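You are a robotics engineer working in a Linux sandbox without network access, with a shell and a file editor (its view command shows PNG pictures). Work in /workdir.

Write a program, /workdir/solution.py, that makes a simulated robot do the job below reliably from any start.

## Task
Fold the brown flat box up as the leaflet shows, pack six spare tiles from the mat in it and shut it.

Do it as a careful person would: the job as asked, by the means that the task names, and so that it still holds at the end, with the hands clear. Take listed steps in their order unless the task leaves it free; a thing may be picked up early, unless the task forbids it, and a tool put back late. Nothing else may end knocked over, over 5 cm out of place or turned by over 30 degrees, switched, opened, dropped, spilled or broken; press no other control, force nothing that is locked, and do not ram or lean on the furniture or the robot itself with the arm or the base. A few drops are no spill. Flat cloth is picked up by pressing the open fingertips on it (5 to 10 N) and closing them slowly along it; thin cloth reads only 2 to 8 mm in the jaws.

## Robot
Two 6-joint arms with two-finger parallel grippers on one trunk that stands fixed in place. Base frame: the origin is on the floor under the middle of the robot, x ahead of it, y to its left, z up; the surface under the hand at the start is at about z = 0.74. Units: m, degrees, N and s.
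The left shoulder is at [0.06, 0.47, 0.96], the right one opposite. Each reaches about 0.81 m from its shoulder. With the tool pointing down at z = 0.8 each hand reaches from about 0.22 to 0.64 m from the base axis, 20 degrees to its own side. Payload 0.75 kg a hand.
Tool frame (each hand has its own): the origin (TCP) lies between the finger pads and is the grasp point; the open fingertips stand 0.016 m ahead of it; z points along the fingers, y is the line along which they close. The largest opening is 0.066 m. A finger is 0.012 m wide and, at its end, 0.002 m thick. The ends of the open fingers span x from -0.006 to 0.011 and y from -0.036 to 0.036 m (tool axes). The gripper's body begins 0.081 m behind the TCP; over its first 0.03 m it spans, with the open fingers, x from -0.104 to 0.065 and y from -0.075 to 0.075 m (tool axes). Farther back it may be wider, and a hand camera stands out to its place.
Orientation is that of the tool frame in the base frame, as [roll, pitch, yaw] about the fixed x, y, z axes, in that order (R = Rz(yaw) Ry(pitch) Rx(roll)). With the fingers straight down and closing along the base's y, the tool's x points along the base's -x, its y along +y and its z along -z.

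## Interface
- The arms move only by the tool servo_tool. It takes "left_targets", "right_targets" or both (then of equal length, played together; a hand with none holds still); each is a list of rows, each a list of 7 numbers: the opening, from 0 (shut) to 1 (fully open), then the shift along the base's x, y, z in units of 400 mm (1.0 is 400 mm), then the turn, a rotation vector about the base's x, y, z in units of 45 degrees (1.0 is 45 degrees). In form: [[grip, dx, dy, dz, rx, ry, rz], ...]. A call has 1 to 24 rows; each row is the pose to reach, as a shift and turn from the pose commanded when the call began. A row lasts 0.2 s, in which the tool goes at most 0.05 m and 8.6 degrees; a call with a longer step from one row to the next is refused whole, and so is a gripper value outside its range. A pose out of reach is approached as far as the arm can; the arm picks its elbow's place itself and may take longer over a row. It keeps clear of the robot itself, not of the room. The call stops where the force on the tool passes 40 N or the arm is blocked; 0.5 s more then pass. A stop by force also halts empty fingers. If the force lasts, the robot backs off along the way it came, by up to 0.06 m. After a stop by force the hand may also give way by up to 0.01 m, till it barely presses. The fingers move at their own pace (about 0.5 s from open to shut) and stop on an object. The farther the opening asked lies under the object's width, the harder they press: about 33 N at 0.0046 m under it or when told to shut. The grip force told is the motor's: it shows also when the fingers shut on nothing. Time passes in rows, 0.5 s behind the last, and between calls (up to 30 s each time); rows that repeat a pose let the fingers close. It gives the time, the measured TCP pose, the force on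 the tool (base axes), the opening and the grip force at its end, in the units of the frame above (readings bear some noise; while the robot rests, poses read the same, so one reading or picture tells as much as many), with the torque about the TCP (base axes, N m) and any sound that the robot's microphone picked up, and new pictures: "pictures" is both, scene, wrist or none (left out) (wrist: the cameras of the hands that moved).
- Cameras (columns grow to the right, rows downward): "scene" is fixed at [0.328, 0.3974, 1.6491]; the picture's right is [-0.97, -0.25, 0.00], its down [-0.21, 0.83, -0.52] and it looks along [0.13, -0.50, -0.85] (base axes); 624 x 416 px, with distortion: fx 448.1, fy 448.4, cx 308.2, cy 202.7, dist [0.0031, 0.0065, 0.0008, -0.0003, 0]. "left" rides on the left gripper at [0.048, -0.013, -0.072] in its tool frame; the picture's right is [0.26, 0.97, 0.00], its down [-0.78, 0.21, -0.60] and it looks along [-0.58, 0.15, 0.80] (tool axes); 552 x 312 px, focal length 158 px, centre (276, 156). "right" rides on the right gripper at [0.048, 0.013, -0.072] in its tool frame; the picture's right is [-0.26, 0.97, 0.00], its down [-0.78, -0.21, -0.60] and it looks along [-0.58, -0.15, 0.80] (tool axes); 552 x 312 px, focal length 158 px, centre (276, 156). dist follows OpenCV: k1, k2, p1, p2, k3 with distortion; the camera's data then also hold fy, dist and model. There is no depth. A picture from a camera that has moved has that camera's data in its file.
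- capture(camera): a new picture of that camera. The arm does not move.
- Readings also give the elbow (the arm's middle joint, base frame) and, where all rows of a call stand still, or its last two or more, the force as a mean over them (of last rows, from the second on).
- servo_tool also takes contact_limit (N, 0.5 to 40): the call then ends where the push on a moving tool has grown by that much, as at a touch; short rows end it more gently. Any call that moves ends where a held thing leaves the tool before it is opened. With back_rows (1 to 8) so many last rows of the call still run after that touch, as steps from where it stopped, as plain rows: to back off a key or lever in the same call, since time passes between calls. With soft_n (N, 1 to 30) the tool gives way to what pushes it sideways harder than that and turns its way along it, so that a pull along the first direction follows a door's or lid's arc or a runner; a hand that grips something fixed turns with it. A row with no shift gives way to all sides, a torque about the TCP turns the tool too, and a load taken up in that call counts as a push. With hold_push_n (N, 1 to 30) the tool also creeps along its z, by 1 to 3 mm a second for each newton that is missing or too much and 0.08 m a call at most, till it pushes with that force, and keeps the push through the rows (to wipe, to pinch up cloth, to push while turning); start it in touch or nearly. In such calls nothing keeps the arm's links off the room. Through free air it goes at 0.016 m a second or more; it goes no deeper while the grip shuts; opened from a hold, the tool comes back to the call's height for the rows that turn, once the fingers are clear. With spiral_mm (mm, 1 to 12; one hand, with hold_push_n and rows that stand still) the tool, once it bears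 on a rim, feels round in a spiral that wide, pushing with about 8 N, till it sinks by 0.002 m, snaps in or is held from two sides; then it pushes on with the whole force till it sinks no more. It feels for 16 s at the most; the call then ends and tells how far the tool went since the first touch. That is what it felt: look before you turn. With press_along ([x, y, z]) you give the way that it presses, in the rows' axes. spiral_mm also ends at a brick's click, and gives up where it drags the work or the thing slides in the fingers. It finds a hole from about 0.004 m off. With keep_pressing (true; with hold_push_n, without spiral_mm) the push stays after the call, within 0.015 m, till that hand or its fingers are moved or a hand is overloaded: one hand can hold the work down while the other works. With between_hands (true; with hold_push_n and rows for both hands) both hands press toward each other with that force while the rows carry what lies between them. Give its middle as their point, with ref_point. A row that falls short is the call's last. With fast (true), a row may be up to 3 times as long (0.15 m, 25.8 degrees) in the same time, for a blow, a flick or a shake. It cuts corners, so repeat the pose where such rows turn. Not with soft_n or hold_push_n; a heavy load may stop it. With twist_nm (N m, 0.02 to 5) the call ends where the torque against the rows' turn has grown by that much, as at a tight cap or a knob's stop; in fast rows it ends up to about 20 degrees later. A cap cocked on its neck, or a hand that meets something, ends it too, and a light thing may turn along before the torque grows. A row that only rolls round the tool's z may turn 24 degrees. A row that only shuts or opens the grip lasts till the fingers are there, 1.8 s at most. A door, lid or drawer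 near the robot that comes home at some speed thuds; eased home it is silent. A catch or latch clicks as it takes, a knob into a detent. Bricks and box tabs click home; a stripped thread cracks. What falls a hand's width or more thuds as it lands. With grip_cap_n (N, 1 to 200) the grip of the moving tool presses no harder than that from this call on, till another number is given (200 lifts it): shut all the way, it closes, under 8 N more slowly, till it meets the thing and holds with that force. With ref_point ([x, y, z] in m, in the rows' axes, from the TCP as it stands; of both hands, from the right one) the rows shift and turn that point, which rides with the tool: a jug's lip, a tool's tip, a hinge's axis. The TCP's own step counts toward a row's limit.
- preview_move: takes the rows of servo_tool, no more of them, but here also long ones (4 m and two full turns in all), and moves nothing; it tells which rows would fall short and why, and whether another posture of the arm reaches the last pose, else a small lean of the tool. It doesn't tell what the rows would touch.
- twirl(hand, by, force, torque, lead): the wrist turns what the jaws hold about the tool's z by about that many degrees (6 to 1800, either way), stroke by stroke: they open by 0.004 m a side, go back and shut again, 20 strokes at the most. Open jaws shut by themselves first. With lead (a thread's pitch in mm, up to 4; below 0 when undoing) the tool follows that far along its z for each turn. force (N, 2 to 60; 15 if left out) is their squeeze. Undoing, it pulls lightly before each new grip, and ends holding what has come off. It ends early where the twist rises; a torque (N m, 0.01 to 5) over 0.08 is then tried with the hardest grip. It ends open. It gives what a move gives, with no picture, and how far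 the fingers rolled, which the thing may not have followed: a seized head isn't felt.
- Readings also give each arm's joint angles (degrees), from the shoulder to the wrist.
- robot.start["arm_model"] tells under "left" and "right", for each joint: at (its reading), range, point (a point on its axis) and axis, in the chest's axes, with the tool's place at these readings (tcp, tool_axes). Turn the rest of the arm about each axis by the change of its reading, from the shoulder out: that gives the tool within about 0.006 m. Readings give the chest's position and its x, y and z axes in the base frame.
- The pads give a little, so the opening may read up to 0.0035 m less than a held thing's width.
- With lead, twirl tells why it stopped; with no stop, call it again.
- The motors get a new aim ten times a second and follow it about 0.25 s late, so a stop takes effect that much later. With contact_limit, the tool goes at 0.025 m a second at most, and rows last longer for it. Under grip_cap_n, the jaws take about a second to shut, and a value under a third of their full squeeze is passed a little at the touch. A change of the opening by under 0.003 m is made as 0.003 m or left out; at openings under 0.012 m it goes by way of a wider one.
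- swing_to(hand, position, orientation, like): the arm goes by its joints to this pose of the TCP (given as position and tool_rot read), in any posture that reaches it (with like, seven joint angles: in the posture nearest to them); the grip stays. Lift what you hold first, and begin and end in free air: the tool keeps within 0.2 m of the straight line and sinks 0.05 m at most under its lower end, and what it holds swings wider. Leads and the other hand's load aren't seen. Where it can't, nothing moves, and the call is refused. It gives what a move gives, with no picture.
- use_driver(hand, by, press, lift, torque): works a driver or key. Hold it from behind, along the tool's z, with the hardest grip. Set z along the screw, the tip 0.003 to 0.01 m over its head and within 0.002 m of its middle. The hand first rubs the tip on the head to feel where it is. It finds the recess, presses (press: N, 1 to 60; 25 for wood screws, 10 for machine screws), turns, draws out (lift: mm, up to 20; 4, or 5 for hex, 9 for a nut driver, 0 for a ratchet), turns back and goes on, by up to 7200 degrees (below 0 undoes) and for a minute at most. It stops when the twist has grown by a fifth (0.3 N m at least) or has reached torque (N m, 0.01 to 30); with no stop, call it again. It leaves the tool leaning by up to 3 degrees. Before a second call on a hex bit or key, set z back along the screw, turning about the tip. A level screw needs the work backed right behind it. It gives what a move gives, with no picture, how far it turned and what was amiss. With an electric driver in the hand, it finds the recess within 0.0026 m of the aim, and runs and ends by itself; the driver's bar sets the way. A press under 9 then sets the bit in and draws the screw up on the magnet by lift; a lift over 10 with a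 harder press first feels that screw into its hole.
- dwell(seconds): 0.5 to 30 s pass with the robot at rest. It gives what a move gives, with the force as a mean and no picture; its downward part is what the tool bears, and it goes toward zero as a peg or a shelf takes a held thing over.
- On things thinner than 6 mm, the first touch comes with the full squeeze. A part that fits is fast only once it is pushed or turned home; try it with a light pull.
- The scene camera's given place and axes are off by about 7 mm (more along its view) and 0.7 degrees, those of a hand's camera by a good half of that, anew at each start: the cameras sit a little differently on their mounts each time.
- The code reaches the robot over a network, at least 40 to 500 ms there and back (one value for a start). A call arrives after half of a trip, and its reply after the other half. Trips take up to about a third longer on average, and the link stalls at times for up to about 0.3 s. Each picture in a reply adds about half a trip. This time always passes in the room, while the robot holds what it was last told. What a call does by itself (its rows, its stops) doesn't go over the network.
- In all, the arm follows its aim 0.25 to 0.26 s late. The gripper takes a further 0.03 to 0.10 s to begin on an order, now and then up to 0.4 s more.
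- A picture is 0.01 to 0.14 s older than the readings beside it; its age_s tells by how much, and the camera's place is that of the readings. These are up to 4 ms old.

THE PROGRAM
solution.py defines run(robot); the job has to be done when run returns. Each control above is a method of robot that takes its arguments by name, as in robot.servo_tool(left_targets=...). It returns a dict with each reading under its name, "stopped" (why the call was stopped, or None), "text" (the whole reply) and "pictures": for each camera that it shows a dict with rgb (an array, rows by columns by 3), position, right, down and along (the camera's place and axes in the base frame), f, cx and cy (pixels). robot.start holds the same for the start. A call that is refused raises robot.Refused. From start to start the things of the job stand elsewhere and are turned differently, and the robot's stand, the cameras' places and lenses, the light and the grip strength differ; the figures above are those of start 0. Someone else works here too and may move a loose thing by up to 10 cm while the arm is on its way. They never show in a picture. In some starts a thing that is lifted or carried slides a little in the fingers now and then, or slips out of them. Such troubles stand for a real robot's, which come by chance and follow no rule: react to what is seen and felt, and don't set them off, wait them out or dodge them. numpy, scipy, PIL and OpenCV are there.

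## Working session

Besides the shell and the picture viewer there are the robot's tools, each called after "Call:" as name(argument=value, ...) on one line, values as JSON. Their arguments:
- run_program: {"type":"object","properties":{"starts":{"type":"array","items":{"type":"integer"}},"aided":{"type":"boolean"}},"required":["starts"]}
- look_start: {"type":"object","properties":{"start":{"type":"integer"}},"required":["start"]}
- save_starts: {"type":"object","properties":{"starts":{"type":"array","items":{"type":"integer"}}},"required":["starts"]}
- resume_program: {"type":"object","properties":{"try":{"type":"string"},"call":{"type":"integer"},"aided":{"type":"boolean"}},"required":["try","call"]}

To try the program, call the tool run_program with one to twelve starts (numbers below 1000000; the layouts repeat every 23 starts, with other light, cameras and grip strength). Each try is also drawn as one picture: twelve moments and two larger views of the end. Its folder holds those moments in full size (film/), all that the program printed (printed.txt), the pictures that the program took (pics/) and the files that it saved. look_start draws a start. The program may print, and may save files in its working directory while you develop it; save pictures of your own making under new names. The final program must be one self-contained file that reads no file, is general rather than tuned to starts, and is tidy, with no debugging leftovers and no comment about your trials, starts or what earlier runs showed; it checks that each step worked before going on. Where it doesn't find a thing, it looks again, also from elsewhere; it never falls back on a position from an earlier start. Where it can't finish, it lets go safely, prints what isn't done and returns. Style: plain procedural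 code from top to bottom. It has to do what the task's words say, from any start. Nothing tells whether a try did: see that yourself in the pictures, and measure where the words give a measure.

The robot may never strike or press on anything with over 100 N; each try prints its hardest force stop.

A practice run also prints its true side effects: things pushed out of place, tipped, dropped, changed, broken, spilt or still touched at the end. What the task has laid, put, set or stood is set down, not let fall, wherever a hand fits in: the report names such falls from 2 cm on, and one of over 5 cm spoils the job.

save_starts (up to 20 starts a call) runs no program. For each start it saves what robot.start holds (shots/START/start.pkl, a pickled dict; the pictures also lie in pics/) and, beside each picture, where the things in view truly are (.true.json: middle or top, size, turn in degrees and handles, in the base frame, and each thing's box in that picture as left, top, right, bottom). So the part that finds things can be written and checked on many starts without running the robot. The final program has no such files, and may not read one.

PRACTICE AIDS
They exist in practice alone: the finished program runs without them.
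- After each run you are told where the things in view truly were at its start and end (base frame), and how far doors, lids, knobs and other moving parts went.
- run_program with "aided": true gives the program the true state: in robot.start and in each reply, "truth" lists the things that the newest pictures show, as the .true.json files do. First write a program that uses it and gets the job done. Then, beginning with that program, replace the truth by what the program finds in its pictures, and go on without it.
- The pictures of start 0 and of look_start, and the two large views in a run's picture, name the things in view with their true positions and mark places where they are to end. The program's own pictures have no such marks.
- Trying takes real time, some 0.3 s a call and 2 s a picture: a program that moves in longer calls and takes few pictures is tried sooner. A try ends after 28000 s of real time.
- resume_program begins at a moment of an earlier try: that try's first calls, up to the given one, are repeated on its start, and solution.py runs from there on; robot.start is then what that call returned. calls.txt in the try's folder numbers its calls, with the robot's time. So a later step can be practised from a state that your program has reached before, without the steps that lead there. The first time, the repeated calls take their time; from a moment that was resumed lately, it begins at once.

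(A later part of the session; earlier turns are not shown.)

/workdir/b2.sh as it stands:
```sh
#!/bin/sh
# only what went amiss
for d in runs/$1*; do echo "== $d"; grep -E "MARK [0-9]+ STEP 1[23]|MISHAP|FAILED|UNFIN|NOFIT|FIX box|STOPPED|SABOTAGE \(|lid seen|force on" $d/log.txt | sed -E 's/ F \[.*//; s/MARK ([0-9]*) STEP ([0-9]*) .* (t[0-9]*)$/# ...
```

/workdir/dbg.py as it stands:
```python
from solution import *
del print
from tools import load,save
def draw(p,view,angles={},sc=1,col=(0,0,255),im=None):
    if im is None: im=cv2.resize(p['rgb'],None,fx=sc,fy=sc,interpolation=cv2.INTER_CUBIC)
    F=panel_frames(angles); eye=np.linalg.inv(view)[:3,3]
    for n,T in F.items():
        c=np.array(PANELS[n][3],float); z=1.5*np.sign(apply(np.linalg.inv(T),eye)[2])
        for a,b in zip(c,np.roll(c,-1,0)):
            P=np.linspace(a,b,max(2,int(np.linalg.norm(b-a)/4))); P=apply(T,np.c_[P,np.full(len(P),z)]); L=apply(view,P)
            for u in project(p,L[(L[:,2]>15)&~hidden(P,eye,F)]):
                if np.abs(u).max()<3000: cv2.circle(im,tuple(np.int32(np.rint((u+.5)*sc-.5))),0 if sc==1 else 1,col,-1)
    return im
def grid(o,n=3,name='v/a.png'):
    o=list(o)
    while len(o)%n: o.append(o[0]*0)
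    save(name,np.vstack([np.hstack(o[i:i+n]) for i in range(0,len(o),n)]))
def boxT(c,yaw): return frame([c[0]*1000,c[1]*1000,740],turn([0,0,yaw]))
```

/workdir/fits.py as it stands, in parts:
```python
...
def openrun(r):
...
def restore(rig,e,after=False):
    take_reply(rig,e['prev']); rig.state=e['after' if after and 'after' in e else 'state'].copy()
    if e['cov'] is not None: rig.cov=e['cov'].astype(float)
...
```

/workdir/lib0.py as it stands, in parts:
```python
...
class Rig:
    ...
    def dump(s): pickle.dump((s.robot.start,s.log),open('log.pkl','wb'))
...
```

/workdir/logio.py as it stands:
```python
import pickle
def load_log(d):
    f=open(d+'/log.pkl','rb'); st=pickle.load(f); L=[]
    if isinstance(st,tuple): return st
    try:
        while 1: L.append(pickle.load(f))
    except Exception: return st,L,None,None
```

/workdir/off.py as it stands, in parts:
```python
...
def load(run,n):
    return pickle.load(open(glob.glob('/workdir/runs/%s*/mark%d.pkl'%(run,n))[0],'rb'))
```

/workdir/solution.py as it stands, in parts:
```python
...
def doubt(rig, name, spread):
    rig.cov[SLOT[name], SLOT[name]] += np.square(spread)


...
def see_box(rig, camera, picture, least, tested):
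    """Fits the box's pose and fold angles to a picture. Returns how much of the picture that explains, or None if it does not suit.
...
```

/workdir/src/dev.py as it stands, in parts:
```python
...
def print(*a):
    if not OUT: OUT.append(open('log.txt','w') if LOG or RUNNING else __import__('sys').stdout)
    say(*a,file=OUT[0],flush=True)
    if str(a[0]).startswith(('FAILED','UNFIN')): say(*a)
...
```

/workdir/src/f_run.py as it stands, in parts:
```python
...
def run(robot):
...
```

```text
truly, at the start (base frame, m): brown flat box middle [0.416, -0.17, 0.741], turned -175.0 degrees; spare tile middle [0.389, 0.31, 0.757], turned 162.0 degrees; brown flat box inside top [0.416, -0.172, 0.743], turned -175.0 degrees; spare tile middle [0.434, 0.125, 0.757], turned 165.0 degrees; spare tile middle [0.352, 0.144, 0.757], turned 163.0 degrees; spare tile middle [0.453, 0.208, 0.757], turned 170.0 degrees; spare tile middle [0.371, 0.227, 0.757], turned 175.0 degrees; spare tile middle [0.471, 0.291, 0.757], turned 172.0 degrees; brown flat box right front ear middle [0.285, -0.084, 0.741], turned to -0.0 degrees (shut 90.0, open 0.0); brown flat box right side middle [0.293, -0.181, 0.741], turned to 0.0 degrees (shut 90.0, open 0.0); brown flat box front wall middle [0.407, -0.075, 0.741], turned to -0.0 degrees (shut 90.0, open 0.0); brown flat box wall top middle [0.405, -0.05, 0.741], turned to -0.0 degrees (shut 90.0, open 0.0); mat middle [0.412, 0.217, 0.744], turned 168.0 degrees; brown flat box inner wall middle [0.403, -0.026, 0.741], turned to 0.0 degrees (shut 90.0, open 0.0); brown flat box right back ear middle [0.302, -0.276, 0.741], turned to 0.0 degrees (shut 90.0, open 0.0); brown flat box back wall middle [0.424, -0.266, 0.741], turned to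 -0.0 degrees (shut 90.0, open 0.0)
truly, at the end (base frame, m): brown flat box inside top [0.35, -0.161, 0.743], turned -139.0 degrees; brown flat box right lid wing middle [0.277, -0.226, 0.765], turned to 87.4 degrees (shut 90.0, open 0.0); brown flat box right side middle [0.272, -0.227, 0.763], turned to 89.4 degrees (shut 90.0, open 0.0); mat middle [0.412, 0.217, 0.744], turned 168.0 degrees; brown flat box back wall middle [0.398, -0.215, 0.763], turned to 90.2 degrees (shut 90.0, open 0.0); brown flat box lid middle [0.352, -0.163, 0.781], turned to 92.6 degrees (shut 90.0, open 0.0); brown flat box wall top middle [0.302, -0.106, 0.784], turned to 91.5 degrees (shut 90.0, open 0.0); brown flat box lid flap middle [0.307, -0.112, 0.761], turned to 87.7 degrees (shut 90.0, open 0.0); brown flat box inner wall middle [0.305, -0.109, 0.763], turned to 87.6 degrees (shut 90.0, open 0.0); brown flat box front wall middle [0.3, -0.104, 0.763], turned to 89.3 degrees (shut 90.0, open 0.0); brown flat box left side middle [0.425, -0.093, 0.763], turned to 89.4 degrees (shut 90.0, open 0.0)
truly, parts that move: brown flat box right front ear turns from 90 (shut) to 0 (open) degrees: -0 at the start, -15.8 to 158.4 on the way, 89.5 at the end; brown flat box right side turns from 90 (shut) to 0 (open) degrees: 0 at the start, 0 to 141.7 on the way, 89.4 at the end; brown flat box front wall turns from 90 (shut) to 0 (open) degrees: -0 at the start, -1.5 to 91.9 on the way, 89.3 at the end; brown flat box wall top turns from 90 (shut) to 0 (open) degrees: -0 at the start, -0.1 to 108.7 on the way, 91.5 at the end; brown flat box inner wall turns from 90 (shut) to 0 (open) degrees: 0 at the start, -5 to 108.4 on the way, 87.6 at the end; brown flat box right back ear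 turns from 90 (shut) to 0 (open) degrees: 0 at the start, -15.8 to 157.2 on the way, 89.8 at the end; brown flat box back wall turns from 90 (shut) to 0 (open) degrees: -0 at the start, -0.6 to 90.6 on the way, 90.2 at the end; brown flat box right lid wing turns from 90 (shut) to 0 (open) degrees: 0 at the start, 0 to 118.1 on the way, 87.4 at the end

start 131: the program ran to its end; ended at 1860 s after 1191 calls; force stops 1, the hardest at 40 N; side effects: none; picture: runs/096_start131/film.png
truly, at the start (base frame, m): brown flat box middle [0.344, -0.164, 0.741], turned -86.0 degrees; spare tile middle [0.39, 0.254, 0.757], turned 122.0 degrees; brown flat box inside top [0.345, -0.164, 0.743], turned -86.0 degrees; spare tile middle [0.349, 0.142, 0.757], turned 112.0 degrees; spare tile middle [0.426, 0.178, 0.757], turned 117.0 degrees; spare tile middle [0.313, 0.218, 0.757], turned 110.0 degrees; spare tile middle [0.467, 0.29, 0.757], turned 109.0 degrees; spare tile middle [0.503, 0.215, 0.757], turned 119.0 degrees; brown flat box left side middle [0.335, -0.041, 0.741], turned to 0.0 degrees (shut 90.0, open 0.0); brown flat box left back ear middle [0.43, -0.035, 0.741], turned to 0.0 degrees (shut 90.0, open 0.0); brown flat box left front ear middle [0.238, -0.048, 0.741], turned to -0.0 degrees (shut 90.0, open 0.0); brown flat box back wall middle [0.439, -0.157, 0.741], turned to -0.0 degrees (shut 90.0, open 0.0); brown flat box front wall middle [0.248, -0.17, 0.741], turned to -0.0 degrees (shut 90.0, open 0.0); brown flat box wall top middle [0.223, -0.172, 0.741], turned to -0.0 degrees (shut 90.0, open 0.0); brown flat box inner wall middle [0.199, -0.174, 0.741], turned to 0.0 degrees (shut 90.0, open 0.0); brown flat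 box left lid wing middle [0.525, -0.038, 0.741], turned to 0.0 degrees (shut 90.0, open 0.0)
truly, at the end (base frame, m): brown flat box inside top [0.345, -0.164, 0.743], turned -135.0 degrees; brown flat box right back ear middle [0.34, -0.267, 0.762], turned to 89.4 degrees (shut 90.0, open 0.0); brown flat box right lid wing middle [0.279, -0.236, 0.765], turned to 87.8 degrees (shut 90.0, open 0.0); brown flat box right side middle [0.273, -0.235, 0.763], turned to 91.4 degrees (shut 90.0, open 0.0); mat middle [0.408, 0.216, 0.744], turned 115.0 degrees; brown flat box back wall middle [0.397, -0.216, 0.763], turned to 87.2 degrees (shut 90.0, open 0.0); brown flat box lid middle [0.349, -0.168, 0.781], turned to 95.5 degrees (shut 90.0, open 0.0); brown flat box wall top middle [0.293, -0.113, 0.784], turned to 91.9 degrees (shut 90.0, open 0.0); brown flat box lid flap middle [0.299, -0.119, 0.761], turned to 84.0 degrees (shut 90.0, open 0.0); brown flat box inner wall middle [0.296, -0.116, 0.763], turned to 87.2 degrees (shut 90.0, open 0.0); brown flat box front wall middle [0.291, -0.11, 0.763], turned to 89.3 degrees (shut 90.0, open 0.0); brown flat box left side middle [0.415, -0.091, 0.763], turned to 91.4 degrees (shut 90.0, open 0.0); orange work t-shirt middle [0.512, -0.718, 0.784], its own corners (two of the hem, then the upper outer ends) [[0.52, -0.812, 0.743], [0.494, -0.708, 0.742], [0.641, -0.799, 0.752], [0.453, -0.787, 0.741]], the middle of its top edge [0.544, -0.608, 0.745], 12% lying open
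truly, parts that move: brown flat box left side turns from 90 (shut) to 0 (open) degrees: 0 at the start, 0 to 140 on the way, 91.4 at the end; brown flat box left back ear turns from 90 (shut) to 0 (open) degrees: 0 at the start, -11.1 to 155.2 on the way, 89.1 at the end; brown flat box left front ear turns from 90 (shut) to 0 (open) degrees: -0 at the start, -11.1 to 155.4 on the way, 89.5 at the end; brown flat box back wall turns from 90 (shut) to 0 (open) degrees: -0 at the start, -0.4 to 90.6 on the way, 87.2 at the end; brown flat box front wall turns from 90 (shut) to 0 (open) degrees: -0 at the start, -0.9 to 92 on the way, 89.3 at the end; brown flat box wall top turns from 90 (shut) to 0 (open) degrees: -0 at the start, -0.2 to 106.4 on the way, 91.9 at the end; brown flat box inner wall turns from 90 (shut) to 0 (open) degrees: 0 at the start, -5 to 107.6 on the way, 87.2 at the end; brown flat box left lid wing turns from 90 (shut) to 0 (open) degrees: 0 at the start, 0 to 124.6 on the way, 89.7 at the end

start 133: the program ran to its end; ended at 1822 s after 1122 calls; force stops 0; side effects: none; picture: runs/096_start133/film.png
truly, at the start (base frame, m): brown flat box middle [0.379, -0.144, 0.741], turned -96.0 degrees; spare tile middle [0.334, 0.159, 0.757], turned 7.0 degrees; brown flat box inside top [0.381, -0.144, 0.743], turned -96.0 degrees; spare tile middle [0.409, 0.333, 0.757], turned -2.0 degrees; spare tile middle [0.414, 0.248, 0.757], turned 10.0 degrees; spare tile middle [0.418, 0.163, 0.757], turned -3.0 degrees; spare tile middle [0.33, 0.244, 0.757], turned 5.0 degrees; spare tile middle [0.325, 0.329, 0.757], turned 0.0 degrees; brown flat box left front ear middle [0.293, -0.012, 0.741], turned to -0.0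 degrees (shut 90.0, open 0.0); brown flat box front wall middle [0.284, -0.134, 0.741], turned to -0.0 degrees (shut 90.0, open 0.0); brown flat box wall top middle [0.259, -0.132, 0.741], turned to -0.0 degrees (shut 90.0, open 0.0); brown flat box inner wall middle [0.235, -0.13, 0.741], turned to 0.0 degrees (shut 90.0, open 0.0); brown flat box left side middle [0.391, -0.021, 0.741], turned to 0.0 degrees (shut 90.0, open 0.0); mat middle [0.372, 0.246, 0.744], turned 3.0 degrees; brown flat box left back ear middle [0.485, -0.03, 0.741], turned to 0.0 degrees (shut 90.0, open 0.0); brown flat box right front ear middle [0.27, -0.257, 0.741], turned to -0.0 degrees (shut 90.0, open 0.0)
truly, at the end (base frame, m): brown flat box inside top [0.351, -0.162, 0.743], turned -143.0 degrees; mat middle [0.372, 0.246, 0.744], turned 3.0 degrees; brown flat box right lid wing middle [0.273, -0.222, 0.765], turned to 87.4 degrees (shut 90.0, open 0.0); brown flat box right side middle [0.268, -0.222, 0.763], turned to 89.4 degrees (shut 90.0, open 0.0); brown flat box back wall middle [0.394, -0.22, 0.763], turned to 90.3 degrees (shut 90.0, open 0.0); brown flat box lid middle [0.353, -0.165, 0.781], turned to 92.5 degrees (shut 90.0, open 0.0); brown flat box wall top middle [0.307, -0.104, 0.785], turned to 90.1 degrees (shut 90.0, open 0.0); brown flat box inner wall middle [0.309, -0.107, 0.763], turned to 89.0 degrees (shut 90.0, open 0.0); brown flat box front wall middle [0.305, -0.101, 0.763], turned to 89.3 degrees (shut 90.0, open 0.0); brown flat box left lid wing middle [0.43, -0.105, 0.765], turned to 87.4 degrees (shut 90.0, open 0.0); brown flat box left side middle [0.431, -0.1, 0.763], turned to 89.4 degrees (shut 90.0, open 0.0); orange work t-shirt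 middle [0.562, -0.719, 0.784], its own corners (two of the hem, then the upper outer ends) [[0.57, -0.812, 0.743], [0.544, -0.708, 0.742], [0.691, -0.799, 0.752], [0.503, -0.787, 0.741]], the middle of its top edge [0.594, -0.608, 0.745], 12% lying open
truly, parts that move: brown flat box left front ear turns from 90 (shut) to 0 (open) degrees: -0 at the start, -6.6 to 152.6 on the way, 89.5 at the end; brown flat box front wall turns from 90 (shut) to 0 (open) degrees: -0 at the start, -6.5 to 92.2 on the way, 89.3 at the end; brown flat box wall top turns from 90 (shut) to 0 (open) degrees: -0 at the start, -0.1 to 106.3 on the way, 90.1 at the end; brown flat box inner wall turns from 90 (shut) to 0 (open) degrees: 0 at the start, -5.1 to 107.6 on the way, 89 at the end; brown flat box left side turns from 90 (shut) to 0 (open) degrees: 0 at the start, 0 to 137.6 on the way, 89.4 at the end; brown flat box left back ear turns from 90 (shut) to 0 (open) degrees: 0 at the start, -6.5 to 155.3 on the way, 90 at the end; brown flat box right front ear turns from 90 (shut) to 0 (open) degrees: -0 at the start, -16.5 to 159.1 on the way, 89.5 at the end; brown flat box right side turns from 90 (shut) to 0 (open) degrees: 0 at the start, 0 to 142.2 on the way, 89.4 at the end

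start 135: the program ran to its end; ended at 1954 s after 1128 calls; force stops 0; side effects: none; picture: runs/096_start135/film.png
truly, at the start (base frame, m): brown flat box middle [0.332, -0.088, 0.741], turned 176.0 degrees; spare tile middle [0.38, 0.284, 0.757], turned 119.0 degrees; brown flat box inside top [0.331, -0.09, 0.743], turned 176.0 degrees; spare tile middle [0.333, 0.174, 0.757], turned 109.0 degrees; spare tile middle [0.459, 0.316, 0.757], turned 106.0 degrees; spare tile middle [0.412, 0.206, 0.757], turned 114.0 degrees; spare tile middle [0.301, 0.252, 0.757], turned 107.0 degrees; spare tile middle [0.491, 0.238, 0.757], turned 116.0 degrees; brown flat box front wall middle [0.338, 0.008, 0.741], turned to -0.0 degrees (shut 90.0, open 0.0); brown flat box wall top middle [0.339, 0.032, 0.741], turned to -0.0 degrees (shut 90.0, open 0.0); brown flat box inner wall middle [0.341, 0.057, 0.741], turned to 0.0 degrees (shut 90.0, open 0.0); brown flat box left side middle [0.454, -0.096, 0.741], turned to 0.0 degrees (shut 90.0, open 0.0); brown flat box left front ear middle [0.461, 0.002, 0.741], turned to -0.0 degrees (shut 90.0, open 0.0); brown flat box back wall middle [0.325, -0.184, 0.741], turned to -0.0 degrees (shut 90.0, open 0.0); brown flat box right side middle [0.209, -0.08, 0.741], turned to 0.0 degrees (shut 90.0, open 0.0); brown flat box left back ear middle [0.448, -0.191, 0.741], turned to 0.0 degrees (shut 90.0, open 0.0)
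truly, at the end (base frame, m): brown flat box inside top [0.338, -0.175, 0.743], turned -141.0 degrees; brown flat box right lid wing middle [0.263, -0.237, 0.765], turned to 87.7 degrees (shut 90.0, open 0.0); brown flat box right side middle [0.258, -0.237, 0.763], turned to 91.0 degrees (shut 90.0, open 0.0); mat middle [0.396, 0.245, 0.744], turned 112.0 degrees; brown flat box back wall middle [0.383, -0.231, 0.763], turned to 89.5 degrees (shut 90.0, open 0.0); brown flat box lid middle [0.34, -0.178, 0.781], turned to 93.3 degrees (shut 90.0, open 0.0); brown flat box wall top middle [0.292, -0.118, 0.784], turned to 91.1 degrees (shut 90.0, open 0.0); brown flat box lid flap middle [0.297, -0.124, 0.761], turned to 86.8 degrees (shut 90.0, open 0.0); brown flat box inner wall middle [0.294, -0.121, 0.763], turned to 88.0 degrees (shut 90.0, open 0.0); brown flat box front wall middle [0.29, -0.116, 0.763], turned to 89.3 degrees (shut 90.0, open 0.0); brown flat box left side middle [0.415, -0.11, 0.763], turned to 91.2 degrees (shut 90.0, open 0.0); orange work t-shirt middle [0.512, -0.667, 0.782], its own corners (two of the hem, then the upper outer ends) [[0.52, -0.762, 0.743], [0.494, -0.658, 0.742], [0.642, -0.748, 0.752], [0.453, -0.737, 0.741]], the middle of its top edge [0.544, -0.558, 0.745], 12% lying open
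truly, parts that move: brown flat box front wall turns from 90 (shut) to 0 (open) degrees: -0 at the start, -1.9 to 93.2 on the way, 89.3 at the end; brown flat box wall top turns from 90 (shut) to 0 (open) degrees: -0 at the start, -0.2 to 105.1 on the way, 91.1 at the end; brown flat box inner wall turns from 90 (shut) to 0 (open) degrees: 0 at the start, -5.5 to 108.6 on the way, 88 at the end; brown flat box left side turns from 90 (shut) to 0 (open) degrees: 0 at the start, 0 to 138.8 on the way, 91.2 at the end; brown flat box left front ear turns from 90 (shut) to 0 (open) degrees: -0 at the start, -7.7 to 156 on the way, 89.5 at the end; brown flat box back wall turns from 90 (shut) to 0 (open) degrees: -0 at the start, -0.5 to 90.6 on the way, 89.5 at the end; brown flat box right side turns from 90 (shut) to 0 (open) degrees: 0 at the start, 0 to 141.9 on the way, 91 at the end; brown flat box left back ear turns from 90 (shut) to 0 (open) degrees: 0 at the start, -7.7 to 156.9 on the way, 89.5 at the end

start 137: the program ran to its end; ended at 1856 s after 1064 calls; force stops 0; side effects: none; picture: runs/096_start137/film.png
truly, at the start (base frame, m): brown flat box middle [0.405, -0.144, 0.741], turned 140.0 degrees; spare tile middle [0.467, 0.195, 0.757], turned 9.0 degrees; brown flat box inside top [0.403, -0.145, 0.743], turned 140.0 degrees; spare tile middle [0.385, 0.107, 0.757], turned 6.0 degrees; spare tile middle [0.469, 0.11, 0.757], turned -4.0 degrees; spare tile middle [0.38, 0.277, 0.757], turned -1.0 degrees; spare tile middle [0.383, 0.192, 0.757], turned 4.0 degrees; spare tile middle [0.464, 0.28, 0.757], turned -3.0 degrees; brown flat box right side middle [0.311, -0.064, 0.741], turned to 0.0 degrees (shut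 90.0, open 0.0); brown flat box right back ear middle [0.249, -0.136, 0.741], turned to 0.0 degrees (shut 90.0, open 0.0); mat middle [0.425, 0.193, 0.744], turned 2.0 degrees; brown flat box right front ear middle [0.374, 0.011, 0.741], turned to -0.0 degrees (shut 90.0, open 0.0); brown flat box back wall middle [0.343, -0.217, 0.741], turned to -0.0 degrees (shut 90.0, open 0.0); brown flat box right lid wing middle [0.196, -0.214, 0.741], turned to 0.0 degrees (shut 90.0, open 0.0); brown flat box front wall middle [0.467, -0.071, 0.741], turned to -0.0 degrees (shut 90.0, open 0.0); brown flat box lid middle [0.284, -0.285, 0.741], turned to 0.0 degrees (shut 90.0, open 0.0)
truly, at the end (base frame, m): brown flat box middle [0.325, -0.142, 0.741], turned -140.0 degrees; brown flat box inside top [0.327, -0.143, 0.743], turned -140.0 degrees; brown flat box right back ear middle [0.311, -0.246, 0.763], turned to 89.3 degrees (shut 90.0, open 0.0); brown flat box right lid wing middle [0.254, -0.208, 0.765], turned to 87.5 degrees (shut 90.0, open 0.0); brown flat box right side middle [0.247, -0.207, 0.763], turned to 89.7 degrees (shut 90.0, open 0.0); mat middle [0.425, 0.193, 0.744], turned 2.0 degrees; brown flat box back wall middle [0.373, -0.2, 0.763], turned to 87.2 degrees (shut 90.0, open 0.0); brown flat box lid middle [0.33, -0.147, 0.781], turned to 95.5 degrees (shut 90.0, open 0.0); brown flat box wall top middle [0.28, -0.087, 0.784], turned to 93.2 degrees (shut 90.0, open 0.0); brown flat box lid flap middle [0.286, -0.094, 0.761], turned to 84.0 degrees (shut 90.0, open 0.0); brown flat box inner wall middle [0.283, -0.09, 0.763], turned to 85.9 degrees (shut 90.0, open 0.0); brown flat box front wall middle [0.278, -0.085, 0.763], turned to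 89.3 degrees (shut 90.0, open 0.0); brown flat box left side middle [0.404, -0.077, 0.763], turned to 89.7 degrees (shut 90.0, open 0.0); orange work t-shirt middle [0.562, -0.718, 0.784], its own corners (two of the hem, then the upper outer ends) [[0.57, -0.812, 0.743], [0.544, -0.708, 0.742], [0.691, -0.799, 0.752], [0.503, -0.787, 0.741]], the middle of its top edge [0.594, -0.608, 0.745], 12% lying open
truly, parts that move: brown flat box right side turns from 90 (shut) to 0 (open) degrees: 0 at the start, 0 to 140.8 on the way, 89.7 at the end; brown flat box right back ear turns from 90 (shut) to 0 (open) degrees: 0 at the start, -13.1 to 158.2 on the way, 89.3 at the end; brown flat box right front ear turns from 90 (shut) to 0 (open) degrees: -0 at the start, -13.1 to 157.5 on the way, 89.5 at the end; brown flat box back wall turns from 90 (shut) to 0 (open) degrees: -0 at the start, -0.4 to 89.1 on the way, 87.2 at the end; brown flat box right lid wing turns from 90 (shut) to 0 (open) degrees: 0 at the start, 0 to 114.7 on the way, 87.5 at the end; brown flat box front wall turns from 90 (shut) to 0 (open) degrees: -0 at the start, -2.9 to 92.3 on the way, 89.3 at the end; brown flat box lid turns from 90 (shut) to 0 (open) degrees: 0 at the start, 0 to 95.5 on the way, 95.5 at the end; brown flat box left lid wing turns from 90 (shut) to 0 (open) degrees: 0 at the start, 0 to 115.3 on the way, 87.5 at the end

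start 138: the program ran to its end; ended at 2282 s after 1193 calls; force stops 1, the hardest at 41 N; side effects: none; picture: runs/096_start138/film.png
truly, at the start (base frame, m): brown flat box middle [0.436, -0.271, 0.741], turned 171.0 degrees; spare tile middle [0.39, 0.055, 0.757], turned -7.0 degrees; brown flat box inside top [0.436, -0.273, 0.743], turned 171.0 degrees; spare tile middle [0.473, 0.04, 0.757], turned -17.0 degrees; spare tile middle [0.489, 0.123, 0.757], turned -4.0 degrees; spare tile middle [0.505, 0.207, 0.757], turned -16.0 degrees; spare tile middle [0.406, 0.139, 0.757], turned -9.0 degrees; spare tile middle [0.422, 0.222, 0.757], turned -14.0 degrees; mat middle [0.448, 0.131, 0.744], turned -11.0 degrees; brown flat box right front ear middle [0.33, -0.156, 0.741], turned to -0.0 degrees (shut 90.0, open 0.0); brown flat box right side middle [0.315, -0.252, 0.741], turned to 0.0 degrees (shut 90.0, open 0.0); brown flat box front wall middle [0.451, -0.177, 0.741], turned to -0.0 degrees (shut 90.0, open 0.0); brown flat box wall top middle [0.455, -0.152, 0.741], turned to -0.0 degrees (shut 90.0, open 0.0); brown flat box inner wall middle [0.459, -0.128, 0.741], turned to 0.0 degrees (shut 90.0, open 0.0); brown flat box right back ear middle [0.3, -0.346, 0.741], turned to 0.0 degrees (shut 90.0, open 0.0); brown flat box back wall middle [0.421, -0.366, 0.741], turned to -0.0 degrees (shut 90.0, open 0.0)
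truly, at the end (base frame, m): brown flat box inside top [0.338, -0.168, 0.743], turned -141.0 degrees; brown flat box right back ear middle [0.322, -0.27, 0.763], turned to 89.4 degrees (shut 90.0, open 0.0); brown flat box right lid wing middle [0.264, -0.231, 0.765], turned to 87.5 degrees (shut 90.0, open 0.0); brown flat box right side middle [0.258, -0.231, 0.763], turned to 89.6 degrees (shut 90.0, open 0.0); brown flat box back wall middle [0.384, -0.224, 0.763], turned to 88.3 degrees (shut 90.0, open 0.0); brown flat box lid middle [0.341, -0.171, 0.781], turned to 94.4 degrees (shut 90.0, open 0.0); mat middle [0.448, 0.131, 0.744], turned -11.0 degrees; brown flat box wall top middle [0.292, -0.111, 0.784], turned to 93.9 degrees (shut 90.0, open 0.0); brown flat box lid flap middle [0.297, -0.117, 0.761], turned to 85.3 degrees (shut 90.0, open 0.0); brown flat box inner wall middle [0.294, -0.114, 0.763], turned to 85.1 degrees (shut 90.0, open 0.0); brown flat box front wall middle [0.29, -0.109, 0.763], turned to 89.3 degrees (shut 90.0, open 0.0); brown flat box left side middle [0.415, -0.102, 0.763], turned to 90.4 degrees (shut 90.0, open 0.0)
truly, parts that move: brown flat box right front ear turns from 90 (shut) to 0 (open) degrees: -0 at the start, -14.8 to 159.4 on the way, 89.5 at the end; brown flat box right side turns from 90 (shut) to 0 (open) degrees: 0 at the start, 0 to 141.5 on the way, 89.6 at the end; brown flat box front wall turns from 90 (shut) to 0 (open) degrees: -0 at the start, -2 to 89.9 on the way, 89.3 at the end; brown flat box wall top turns from 90 (shut) to 0 (open) degrees: -0 at the start, -0.2 to 113.4 on the way, 93.9 at the end; brown flat box inner wall turns from 90 (shut) to 0 (open) degrees: 0 at the start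, -5.7 to 108.5 on the way, 85.1 at the end; brown flat box right back ear turns from 90 (shut) to 0 (open) degrees: 0 at the start, -14.8 to 156.2 on the way, 89.4 at the end; brown flat box back wall turns from 90 (shut) to 0 (open) degrees: -0 at the start, -0.4 to 90.6 on the way, 88.3 at the end; brown flat box right lid wing turns from 90 (shut) to 0 (open) degrees: 0 at the start, 0 to 133.5 on the way, 87.5 at the end
```

```bash
cd /workdir && ./b2.sh 096 60; cat runs/096_start122/log.txt | cut -c1-200 | head -50
```

```text
== runs/096_start116
#12@657|SABOTAGE (69, 40, 6)|MISHAP 706 sabotage|SABOTAGE (71, -18, 6)|MISHAP 836 sabotage|SABOTAGE (-68, -28, 6)|MISHAP 949 sabotage|#13@972|1104 t1834 lid seen 91 86|1110 t1854 lid seen 90 88|
== runs/096_start118
#12@631|SABOTAGE (20, 30, 55)|MISHAP 756 sabotage|MISHAP 854 (right hand):  40 N|SABOTAGE (25, -25, 55)|MISHAP 917 sabotage|MISHAP 957 only 5 tiles are in the box, and no other is in s|MISHAP 1000 only 5 tiles are in the box, and no other is in |MISHAP 1038 only 5 tiles are in the box, and no other is in |FAILED packing the tiles only 5 tiles are in the box, and no|
== runs/096_start120
#12@626|SABOTAGE (-5, -56, 55)|MISHAP 845 sabotage|#13@897|1024 t1677 lid seen 91 85|1030 t1696 lid seen 90 87|
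== runs/096_start122
NOFIT 20 (73, 0.466172611150675)|NOFIT 21 (72, 0.47075939775984504)|MISHAP 21 the box was lost from sight|NOFIT 39 (69, 0.4741964279488331)|NOFIT 40 (69, 0.4609156333121089)|MISHAP 40 the box was lost from sight|NOFIT 56 (68, 0.4746700288438688)|NOFIT 57 (68, 0.4646279716572226)|MISHAP 57 the box was lost from sight|NOFIT 72 (72, 0.4730325472459573)|NOFIT 73 (73, 0.4686811374049274)|MISHAP 73 the box was lost from sight|NOFIT 86 (73, 0.4510521893100496)|NOFIT 87 (74, 0.45054015019440236)|MISHAP 87 the box was lost from sight|NOFIT 101 (73, 0.47659254176050636)|NOFIT 102 (73, 0.45983025606505634)|MISHAP 102 the box was lost from sight|FAILED raising the right side the box was lost from sight|
== runs/096_start125
#12@639|SABOTAGE (-60, -62, 55)|MISHAP 747 sabotage|SABOTAGE (-35, -25, 30)|MISHAP 961 sabotage|MISHAP 1022 (right hand): the held thing left the tool|#13@1059|1177 t1931 lid seen 90 88|1184 t1951 lid seen 90 88|
== runs/096_start128
STOPPED 77|#12@662|MISHAP 777 (left hand): the held thing left the tool|SABOTAGE (-62, -50, 55)|MISHAP 956 sabotage|#13@1024|1143 t1817 lid seen 90 88|1152 t1839 lid seen 90 87|
== runs/096_start129
#12@631|#13@892|MISHAP 977 sabotage lid|993 t1614 lid seen 89 58|1039 t1666 lid seen 90 87|1045 t1685 lid seen 90 87|
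== runs/096_start131
STOPPED 65|NOFIT 510 (10, 0.7369763617625684)|NOFIT 511 (10, 0.7547752509897274)|MISHAP 511 the box was lost from sight|#12@669|#13@963|MISHAP 1044 sabotage lid|1061 t1680 lid seen 54 34|1177 t1829 lid seen 93 87|1183 t1849 lid seen 91 87|
== runs/096_start133
#12@683|#13@961|MISHAP 1043 sabotage lid|1061 t1734 lid seen 90 57|1110 t1792 lid seen 91 87|1117 t1813 lid seen 91 85|
== runs/096_start135
#12@637|#13@910|MISHAP 1008 sabotage lid|1022 t1796 lid seen 49 40|1120 t1927 lid seen 90 87|1125 t1946 lid seen 90 88|
== runs/096_start137
#12@628|#13@921|NOFIT 1050 (130, 0.3264760519039239)|1051 t1822 lid seen 93 82|1057 t1844 lid seen 90 87|
== runs/096_start138
STOPPED 578|#12@738|#13@1008|NOFIT 1056 (41, 0.4136716225267836)|NOFIT 1057 (45, 0.380758000489841)|MISHAP 1057 the box was lost from sight|1074 t2079 lid seen 48 13|1182 t2249 lid seen 90 88|1190 t2273 lid seen 90 86|
MARK 0 STEP 0 finding the blank t0
MARK 15 STEP 1 raising the right side t21
shift 0
   NOFIT 20 (73, 0.466172611150675)
   NOFIT 21 (72, 0.47075939775984504)
MISHAP 21 the box was lost from sight
shift 0
   NOFIT 39 (69, 0.4741964279488331)
   NOFIT 40 (69, 0.4609156333121089)
MISHAP 40 the box was lost from sight
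shift 0
   NOFIT 56 (68, 0.4746700288438688)
   NOFIT 57 (68, 0.4646279716572226)
MISHAP 57 the box was lost from sight
shift 0
   NOFIT 72 (72, 0.4730325472459573)
   NOFIT 73 (73, 0.4686811374049274)
MISHAP 73 the box was lost from sight
shift 0
   NOFIT 86 (73, 0.4510521893100496)
   NOFIT 87 (74, 0.45054015019440236)
MISHAP 87 the box was lost from sight
shift 0
   NOFIT 101 (73, 0.47659254176050636)
   NOFIT 102 (73, 0.45983025606505634)
MISHAP 102 the box was lost from sight
FAILED raising the right side the box was lost from sight
MARK 102 t181
MARK 106 end
```

View /workdir/runs/096_start122/film.png

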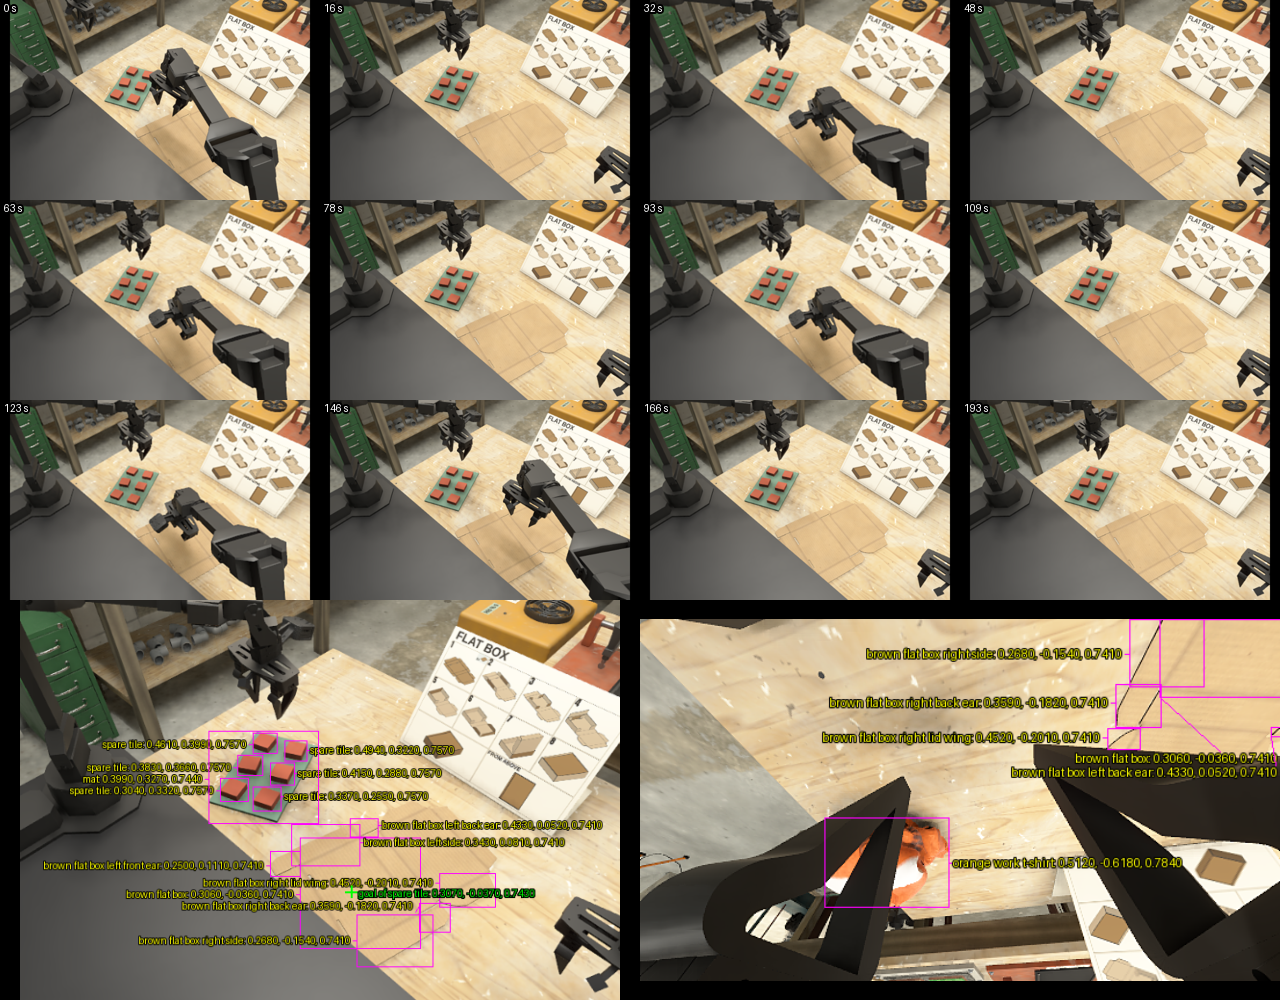

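```bash
cd /workdir && cat fits.py; python3 fits.py 096_start122 15 20 39 86
```

```text
from logio import *
import sys,glob,pickle,types
from dbg import *
def openrun(r):
    run=r if '/' in str(r) else sorted(glob.glob('runs/%s*'%r if '_' in str(r) else 'runs/%03d_*'%int(r)))[-1] if r!='l' else sorted(glob.glob('runs/*'))[-1]
    if '/' in str(r): run=r
    st,L,s,c=load_log(run)
    if 'arm_model' not in st or 'pictures' not in st or len(st['pictures'])<3:
        rig=pickle.load(open(sorted(glob.glob(run+'/mark*.pkl'))[0],'rb'))
    else: rig=set_up(types.SimpleNamespace(start=st))
    r=st
    for e in L:
        if 'left_position' in e['r']: r=e['r']
        e['prev']=r
    return rig,L
def restore(rig,e,after=False):
    take_reply(rig,e['prev']); rig.state=e['after' if after and 'after' in e else 'state'].copy()
    if e['cov'] is not None: rig.cov=e['cov'].astype(float)
if __name__=='__main__':
    rig,L=openrun(sys.argv[1]); want=[int(a) for a in sys.argv[2:]]; o=[]
    caps=[e for e in L if e['r'].get('pictures')]
    if not want: print([(e['n'],list(e['r']['pictures'])[0][0],e.get('fit') and '%d/%.2f'%e['fit']) for e in caps])
    for e in caps:
        if e['n'] in want:
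            restore(rig,e,True)
            for cam,p in e['r']['pictures'].items():
                sc=1.5 if len(want)<=4 else 1
                im=draw(p,np.linalg.inv(camera_pose(rig,cam))@box_pose(rig),fold_angles(rig),sc)
                im=cv2.resize(im,(int(552*sc),int(312*sc)),interpolation=cv2.INTER_AREA); cv2.putText(im,'%d %s'%(e['n'],e.get('fit') and '%d/%.2f'%e['fit']),(3,18),0,.6,(0,0,255),2); o.append(im)
    if o: grid(o,2 if len(want)<=4 else 3)
```

View /workdir/v/a.png

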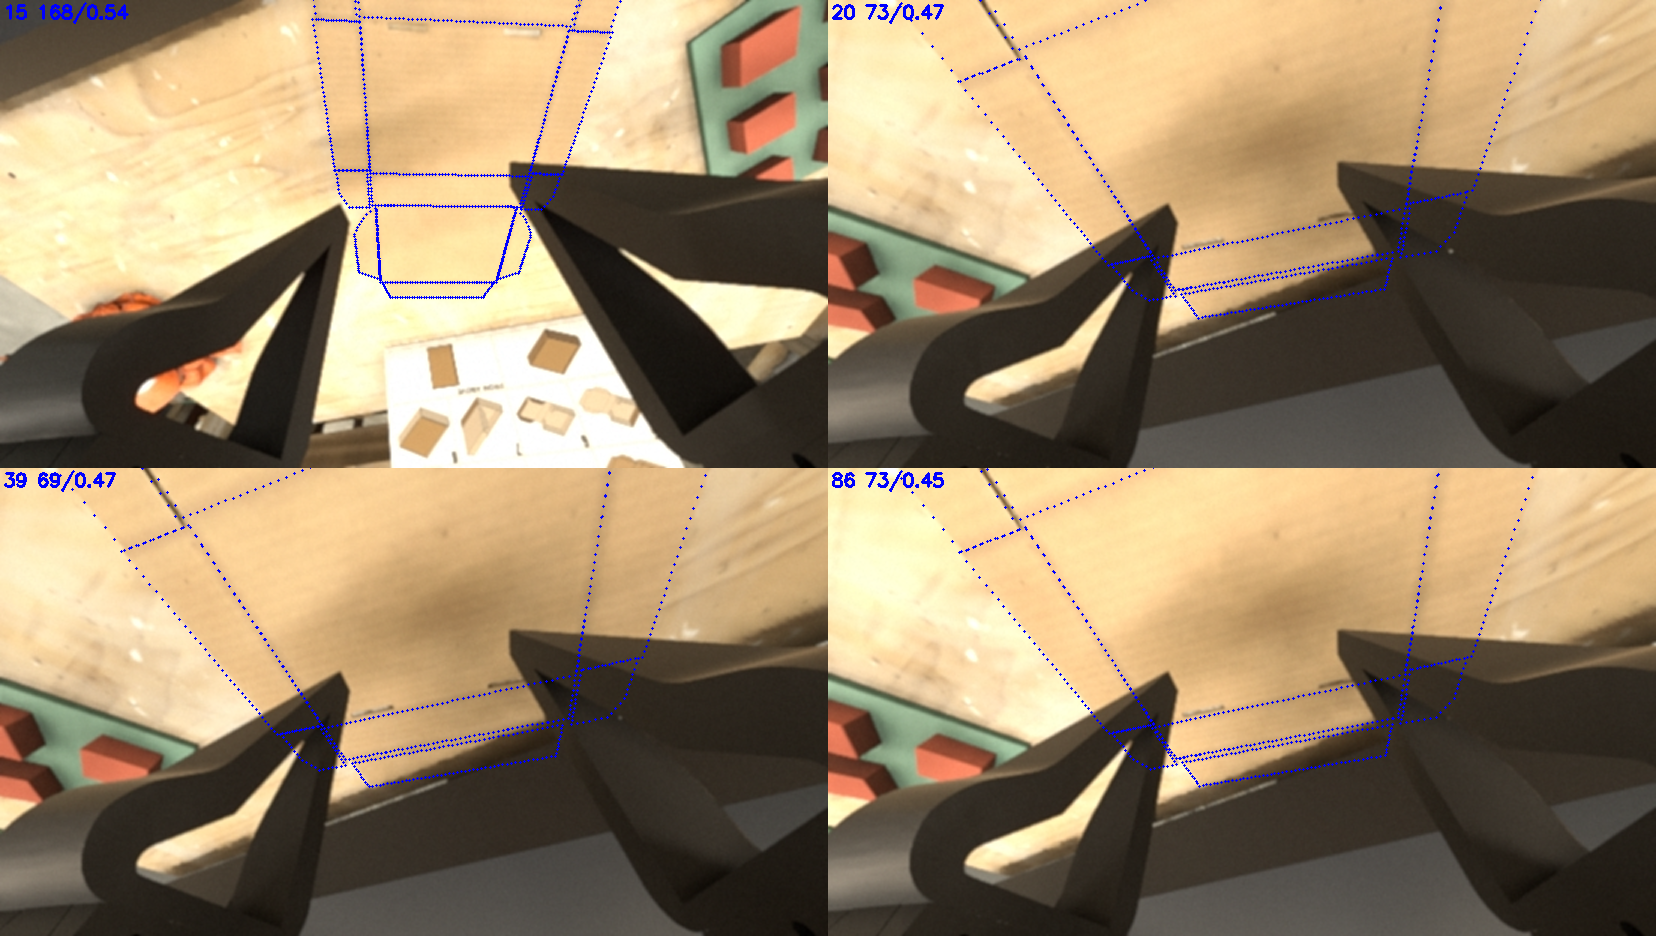

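```bash
cd /workdir && cat logio.py; nproc; cat > q1.py <<'E'
from logio import *
import glob,sys,numpy as np
from multiprocessing import Pool
def one(run):
    st,L,s,c=load_log(run); o=run[5:]
    for cam in ('right','left'):
        E=[e for e in L if e.get('fit') and cam in e['r'].get('pictures',{})]
        q=np.array([e['fit'][1] for e in E])
        if len(q):
            sat=np.median([(e['r']['pictures'][cam]['rgb'][:150,...,0]>250).mean() for e in E])
            o+='  %s n%3d first %.2f min %.2f p10 %.2f med %.2f sat %.2f'%(cam[0],len(q),q[0],q.min(),np.percentile(q,10),np.median(q),sat)
    return o
with Pool(4) as p:
    for o in p.map(one,sorted(glob.glob('runs/09[456]*'))): print(o)
E
python3 q1.py
```

```text
import pickle
def load_log(d):
    f=open(d+'/log.pkl','rb'); st=pickle.load(f); L=[]
    if isinstance(st,tuple): return st
    try:
        while 1: L.append(pickle.load(f))
    except Exception: return st,L,None,None
2
094_start50  r n 96 first 0.72 min 0.54 p10 0.66 med 0.75 sat 0.00  l n  9 first 0.64 min 0.59 p10 0.63 med 0.69 sat 0.00
094_start56  r n 88 first 0.67 min 0.59 p10 0.63 med 0.71 sat 0.00  l n  9 first 0.71 min 0.68 p10 0.70 med 0.73 sat 0.07
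094_start57  r n100 first 0.65 min 0.53 p10 0.66 med 0.75 sat 0.04  l n  9 first 0.66 min 0.66 p10 0.66 med 0.75 sat 0.36
094_start58  r n137 first 0.66 min 0.21 p10 0.65 med 0.76 sat 0.00  l n  8 first 0.64 min 0.63 p10 0.64 med 0.71 sat 0.00
094_start60  r n113 first 0.67 min 0.50 p10 0.54 med 0.63 sat 0.00  l n  9 first 0.73 min 0.66 p10 0.68 med 0.74 sat 0.00
094_start63  r n 90 first 0.62 min 0.54 p10 0.57 med 0.68 sat 0.00  l n  9 first 0.66 min 0.66 p10 0.66 med 0.78 sat 0.03
094_start65  r n115 first 0.65 min 0.56 p10 0.64 med 0.73 sat 0.04  l n  9 first 0.66 min 0.64 p10 0.66 med 0.76 sat 0.00
094_start68  r n 82 first 0.67 min 0.60 p10 0.67 med 0.73 sat 0.00  l n  8 first 0.74 min 0.67 p10 0.69 med 0.77 sat 0.00
095_start100  r n100 first 0.70 min 0.61 p10 0.65 med 0.72 sat 0.00  l n 15 first 0.69 min 0.39 p10 0.53 med 0.67 sat 0.00
095_start101  r n 85 first 0.60 min 0.58 p10 0.66 med 0.74 sat 0.00  l n  8 first 0.69 min 0.65 p10 0.66 med 0.76 sat 0.15
095_start104  r n 89 first 0.66 min 0.51 p10 0.57 med 0.66 sat 0.00  l n  8 first 0.68 min 0.64 p10 0.66 med 0.78 sat 0.00
095_start107  r n 98 first 0.39 min 0.39 p10 0.63 med 0.73 sat 0.00  l n  8 first 0.66 min 0.63 p10 0.65 med 0.71 sat 0.00
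095_start108  r n 95 first 0.70 min 0.62 p10 0.65 med 0.71 sat 0.00  l n  9 first 0.68 min 0.57 p10 0.61 med 0.68 sat 0.00
095_start109  r n114 first 0.66 min 0.40 p10 0.66 med 0.74 sat 0.00  l n  4 first 0.67 min 0.67 p10 0.69 med 0.73 sat 0.01
095_start110  r n 92 first 0.61 min 0.54 p10 0.66 med 0.75 sat 0.00  l n  8 first 0.67 min 0.63 p10 0.66 med 0.77 sat 0.00
095_start112  r n 88 first 0.56 min 0.53 p10 0.59 med 0.70 sat 0.00  l n  8 first 0.69 min 0.62 p10 0.66 med 0.72 sat 0.00
095_start113  r n 89 first 0.69 min 0.52 p10 0.57 med 0.67 sat 0.02  l n  9 first 0.65 min 0.59 p10 0.59 med 0.69 sat 0.00
095_start92  r n 87 first 0.62 min 0.52 p10 0.59 med 0.68 sat 0.00  l n  8 first 0.65 min 0.62 p10 0.64 med 0.66 sat 0.01
095_start95  r n116 first 0.65 min 0.29 p10 0.63 med 0.74 sat 0.12  l n 20 first 0.69 min 0.40 p10 0.53 med 0.69 sat 0.00
095_start98  r n 91 first 0.66 min 0.51 p10 0.55 med 0.64 sat 0.00  l n  8 first 0.70 min 0.69 p10 0.70 med 0.76 sat 0.00
096_start116  r n100 first 0.67 min 0.51 p10 0.61 med 0.72 sat 0.00  l n  8 first 0.69 min 0.60 p10 0.64 med 0.74 sat 0.00
096_start118  r n 95 first 0.68 min 0.56 p10 0.66 med 0.75 sat 0.00  l n  4 first 0.64 min 0.60 p10 0.61 med 0.64 sat 0.05
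096_start120  r n 81 first 0.69 min 0.51 p10 0.64 med 0.71 sat 0.00  l n  8 first 0.66 min 0.66 p10 0.67 med 0.73 sat 0.00
096_start122  r n 24 first 0.54 min 0.45 p10 0.46 med 0.51 sat 0.31
096_start125  r n 97 first 0.60 min 0.60 p10 0.65 med 0.77 sat 0.00  l n  8 first 0.60 min 0.57 p10 0.59 med 0.70 sat 0.00
096_start128  r n 90 first 0.66 min 0.54 p10 0.57 med 0.68 sat 0.00  l n  8 first 0.68 min 0.65 p10 0.67 med 0.75 sat 0.00
096_start129  r n 88 first 0.64 min 0.53 p10 0.62 med 0.71 sat 0.00  l n  8 first 0.68 min 0.60 p10 0.64 med 0.70 sat 0.01
096_start131  r n 98 first 0.68 min 0.55 p10 0.59 med 0.67 sat 0.00  l n 11 first 0.65 min 0.62 p10 0.65 med 0.76 sat 0.00
096_start133  r n 89 first 0.60 min 0.58 p10 0.69 med 0.77 sat 0.00  l n  8 first 0.68 min 0.67 p10 0.68 med 0.77 sat 0.00
096_start135  r n 89 first 0.51 min 0.51 p10 0.67 med 0.74 sat 0.00  l n 11 first 0.68 min 0.62 p10 0.66 med 0.71 sat 0.00
096_start137  r n 86 first 0.53 min 0.33 p10 0.64 med 0.72 sat 0.02  l n  8 first 0.71 min 0.69 p10 0.70 med 0.81 sat 0.11
096_start138  r n 97 first 0.66 min 0.55 p10 0.63 med 0.70 sat 0.00  l n 11 first 0.72 min 0.38 p10 0.41 med 0.72 sat 0.00
```

```bash
cd /workdir && cat > q2.py <<'E'
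from fits import *
import solution as S, sys
from multiprocessing import Pool
LAST=[]
_f=S.fit_lines
def fl(*a,**k):
    r=_f(*a,**k); LAST[:]=[r]; return r
S.fit_lines=fl
def feats(fit):
    if fit is None or fit['used']<12: return None
    sc=fit['found']['score']; ok=~np.isnan(fit['hit'])
    return dict(n=fit['used'],q=fit['quality'],bg=float(np.nanmean(sc[ok])),bgmed=float(np.nanmedian(sc[ok])),hit=fit['hit'][ok],crease=fit['found']['crease'][ok],band=fit['found']['band'][ok],res=fit['residual'][ok],bgs=np.nanmean(sc[ok],1))
def one(run):
    rig,L=openrun(run); rig.robot=None; rng=np.random.default_rng(1); out=[]
    E=[e for e in L if e.get('fit') and 'after' in e and 'box' not in e['guesses'][0] and 'scene' not in e['r']['pictures']]
    E.sort(key=lambda e:e['fit'][1]); E=E[:6]+[E[i] for i in rng.integers(len(E),size=4)]
    for e in E:
        (cam,p),=e['r']['pictures'].items()
        for kind in ('pos','neg','neg'):
            restore(rig,e,True); S.doubt(rig,'box',[3,3,0,0,0,1.5] if kind=='pos' else [9,9,0,0,0,4.5])
            if kind=='neg':
                a=rng.uniform(0,7); r=rng.uniform(35,100); rig.state[:2]+=r*np.array([np.cos(a),np.sin(a)]); rig.state[5]+=rng.normal()*12*(rng.random()<.5)
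            before=rig.state.copy()
            S.see_box(rig,cam,p,0,()); f=feats(LAST[0])
            restore(rig,e,True) if 0 else None
            if f: out.append(dict(f,run=run,call=e['n'],kind=kind,orig=e['fit'][1],off=np.linalg.norm(rig.state[:2]-e['after'][:2])))
    return out
if __name__=='__main__':
    runs=['runs/'+r for r in '096_start122 094_start60 095_start98 095_start104 095_start113 096_start128 096_start135 096_start137 096_start138 096_start133 095_start92 095_start112'.split()]
    with Pool(2) as p: R=sum(p.map(one,runs),[])
    pickle.dump(R,open('q2.pkl','wb'))
E
time python3 q2.py && python3 - <<'E'
import pickle,numpy as np
R=pickle.load(open('/workdir/q2.pkl','rb'))
P=[r for r in R if r['kind']=='pos' and r['orig']>.44]; N=[r for r in R if r['kind']=='neg' and r['off']>15]
print(len(P),len(N))
for name,f in dict(q=lambda r:r['q'],d=lambda r:r['q']-r['bg'],d2=lambda r:r['q']-r['bgmed'],ratio=lambda r:r['q']/r['bg'],frac=lambda r:(r['hit']>r['bgs']+.1).mean(),res=lambda r:(np.abs(r['res'])<1.0).mean()).items():
    p=np.array([f(r) for r in P]); n=np.array([f(r) for r in N])
    print(name,'pos',np.percentile(p,[0,2,10,50]).round(2),'neg',np.percentile(n,[50,90,95,98,100]).round(2),'neg over pos min %.3f'%(n>p.min()).mean())
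E
```

```text
117 206
q pos [0.45 0.46 0.51 0.63] neg [0.29 0.43 0.45 0.48 0.56] neg over pos min 0.063
d pos [0.24 0.27 0.31 0.39] neg [0.13 0.21 0.26 0.28 0.38] neg over pos min 0.063
d2 pos [0.3  0.38 0.44 0.5 ] neg [0.22 0.32 0.37 0.4  0.52] neg over pos min 0.155
ratio pos [1.65 1.89 2.09 3.  ] neg [1.82 2.48 2.57 2.83 3.28] neg over pos min 0.684
frac pos [0.63 0.67 0.76 0.86] neg [0.41 0.58 0.63 0.69 0.79] neg over pos min 0.049
res pos [0.5  0.53 0.59 0.72] neg [0.45 0.61 0.67 0.71 0.83] neg over pos min 0.320
real	0m48.529s
user	1m35.122s
sys	0m0.679s
```

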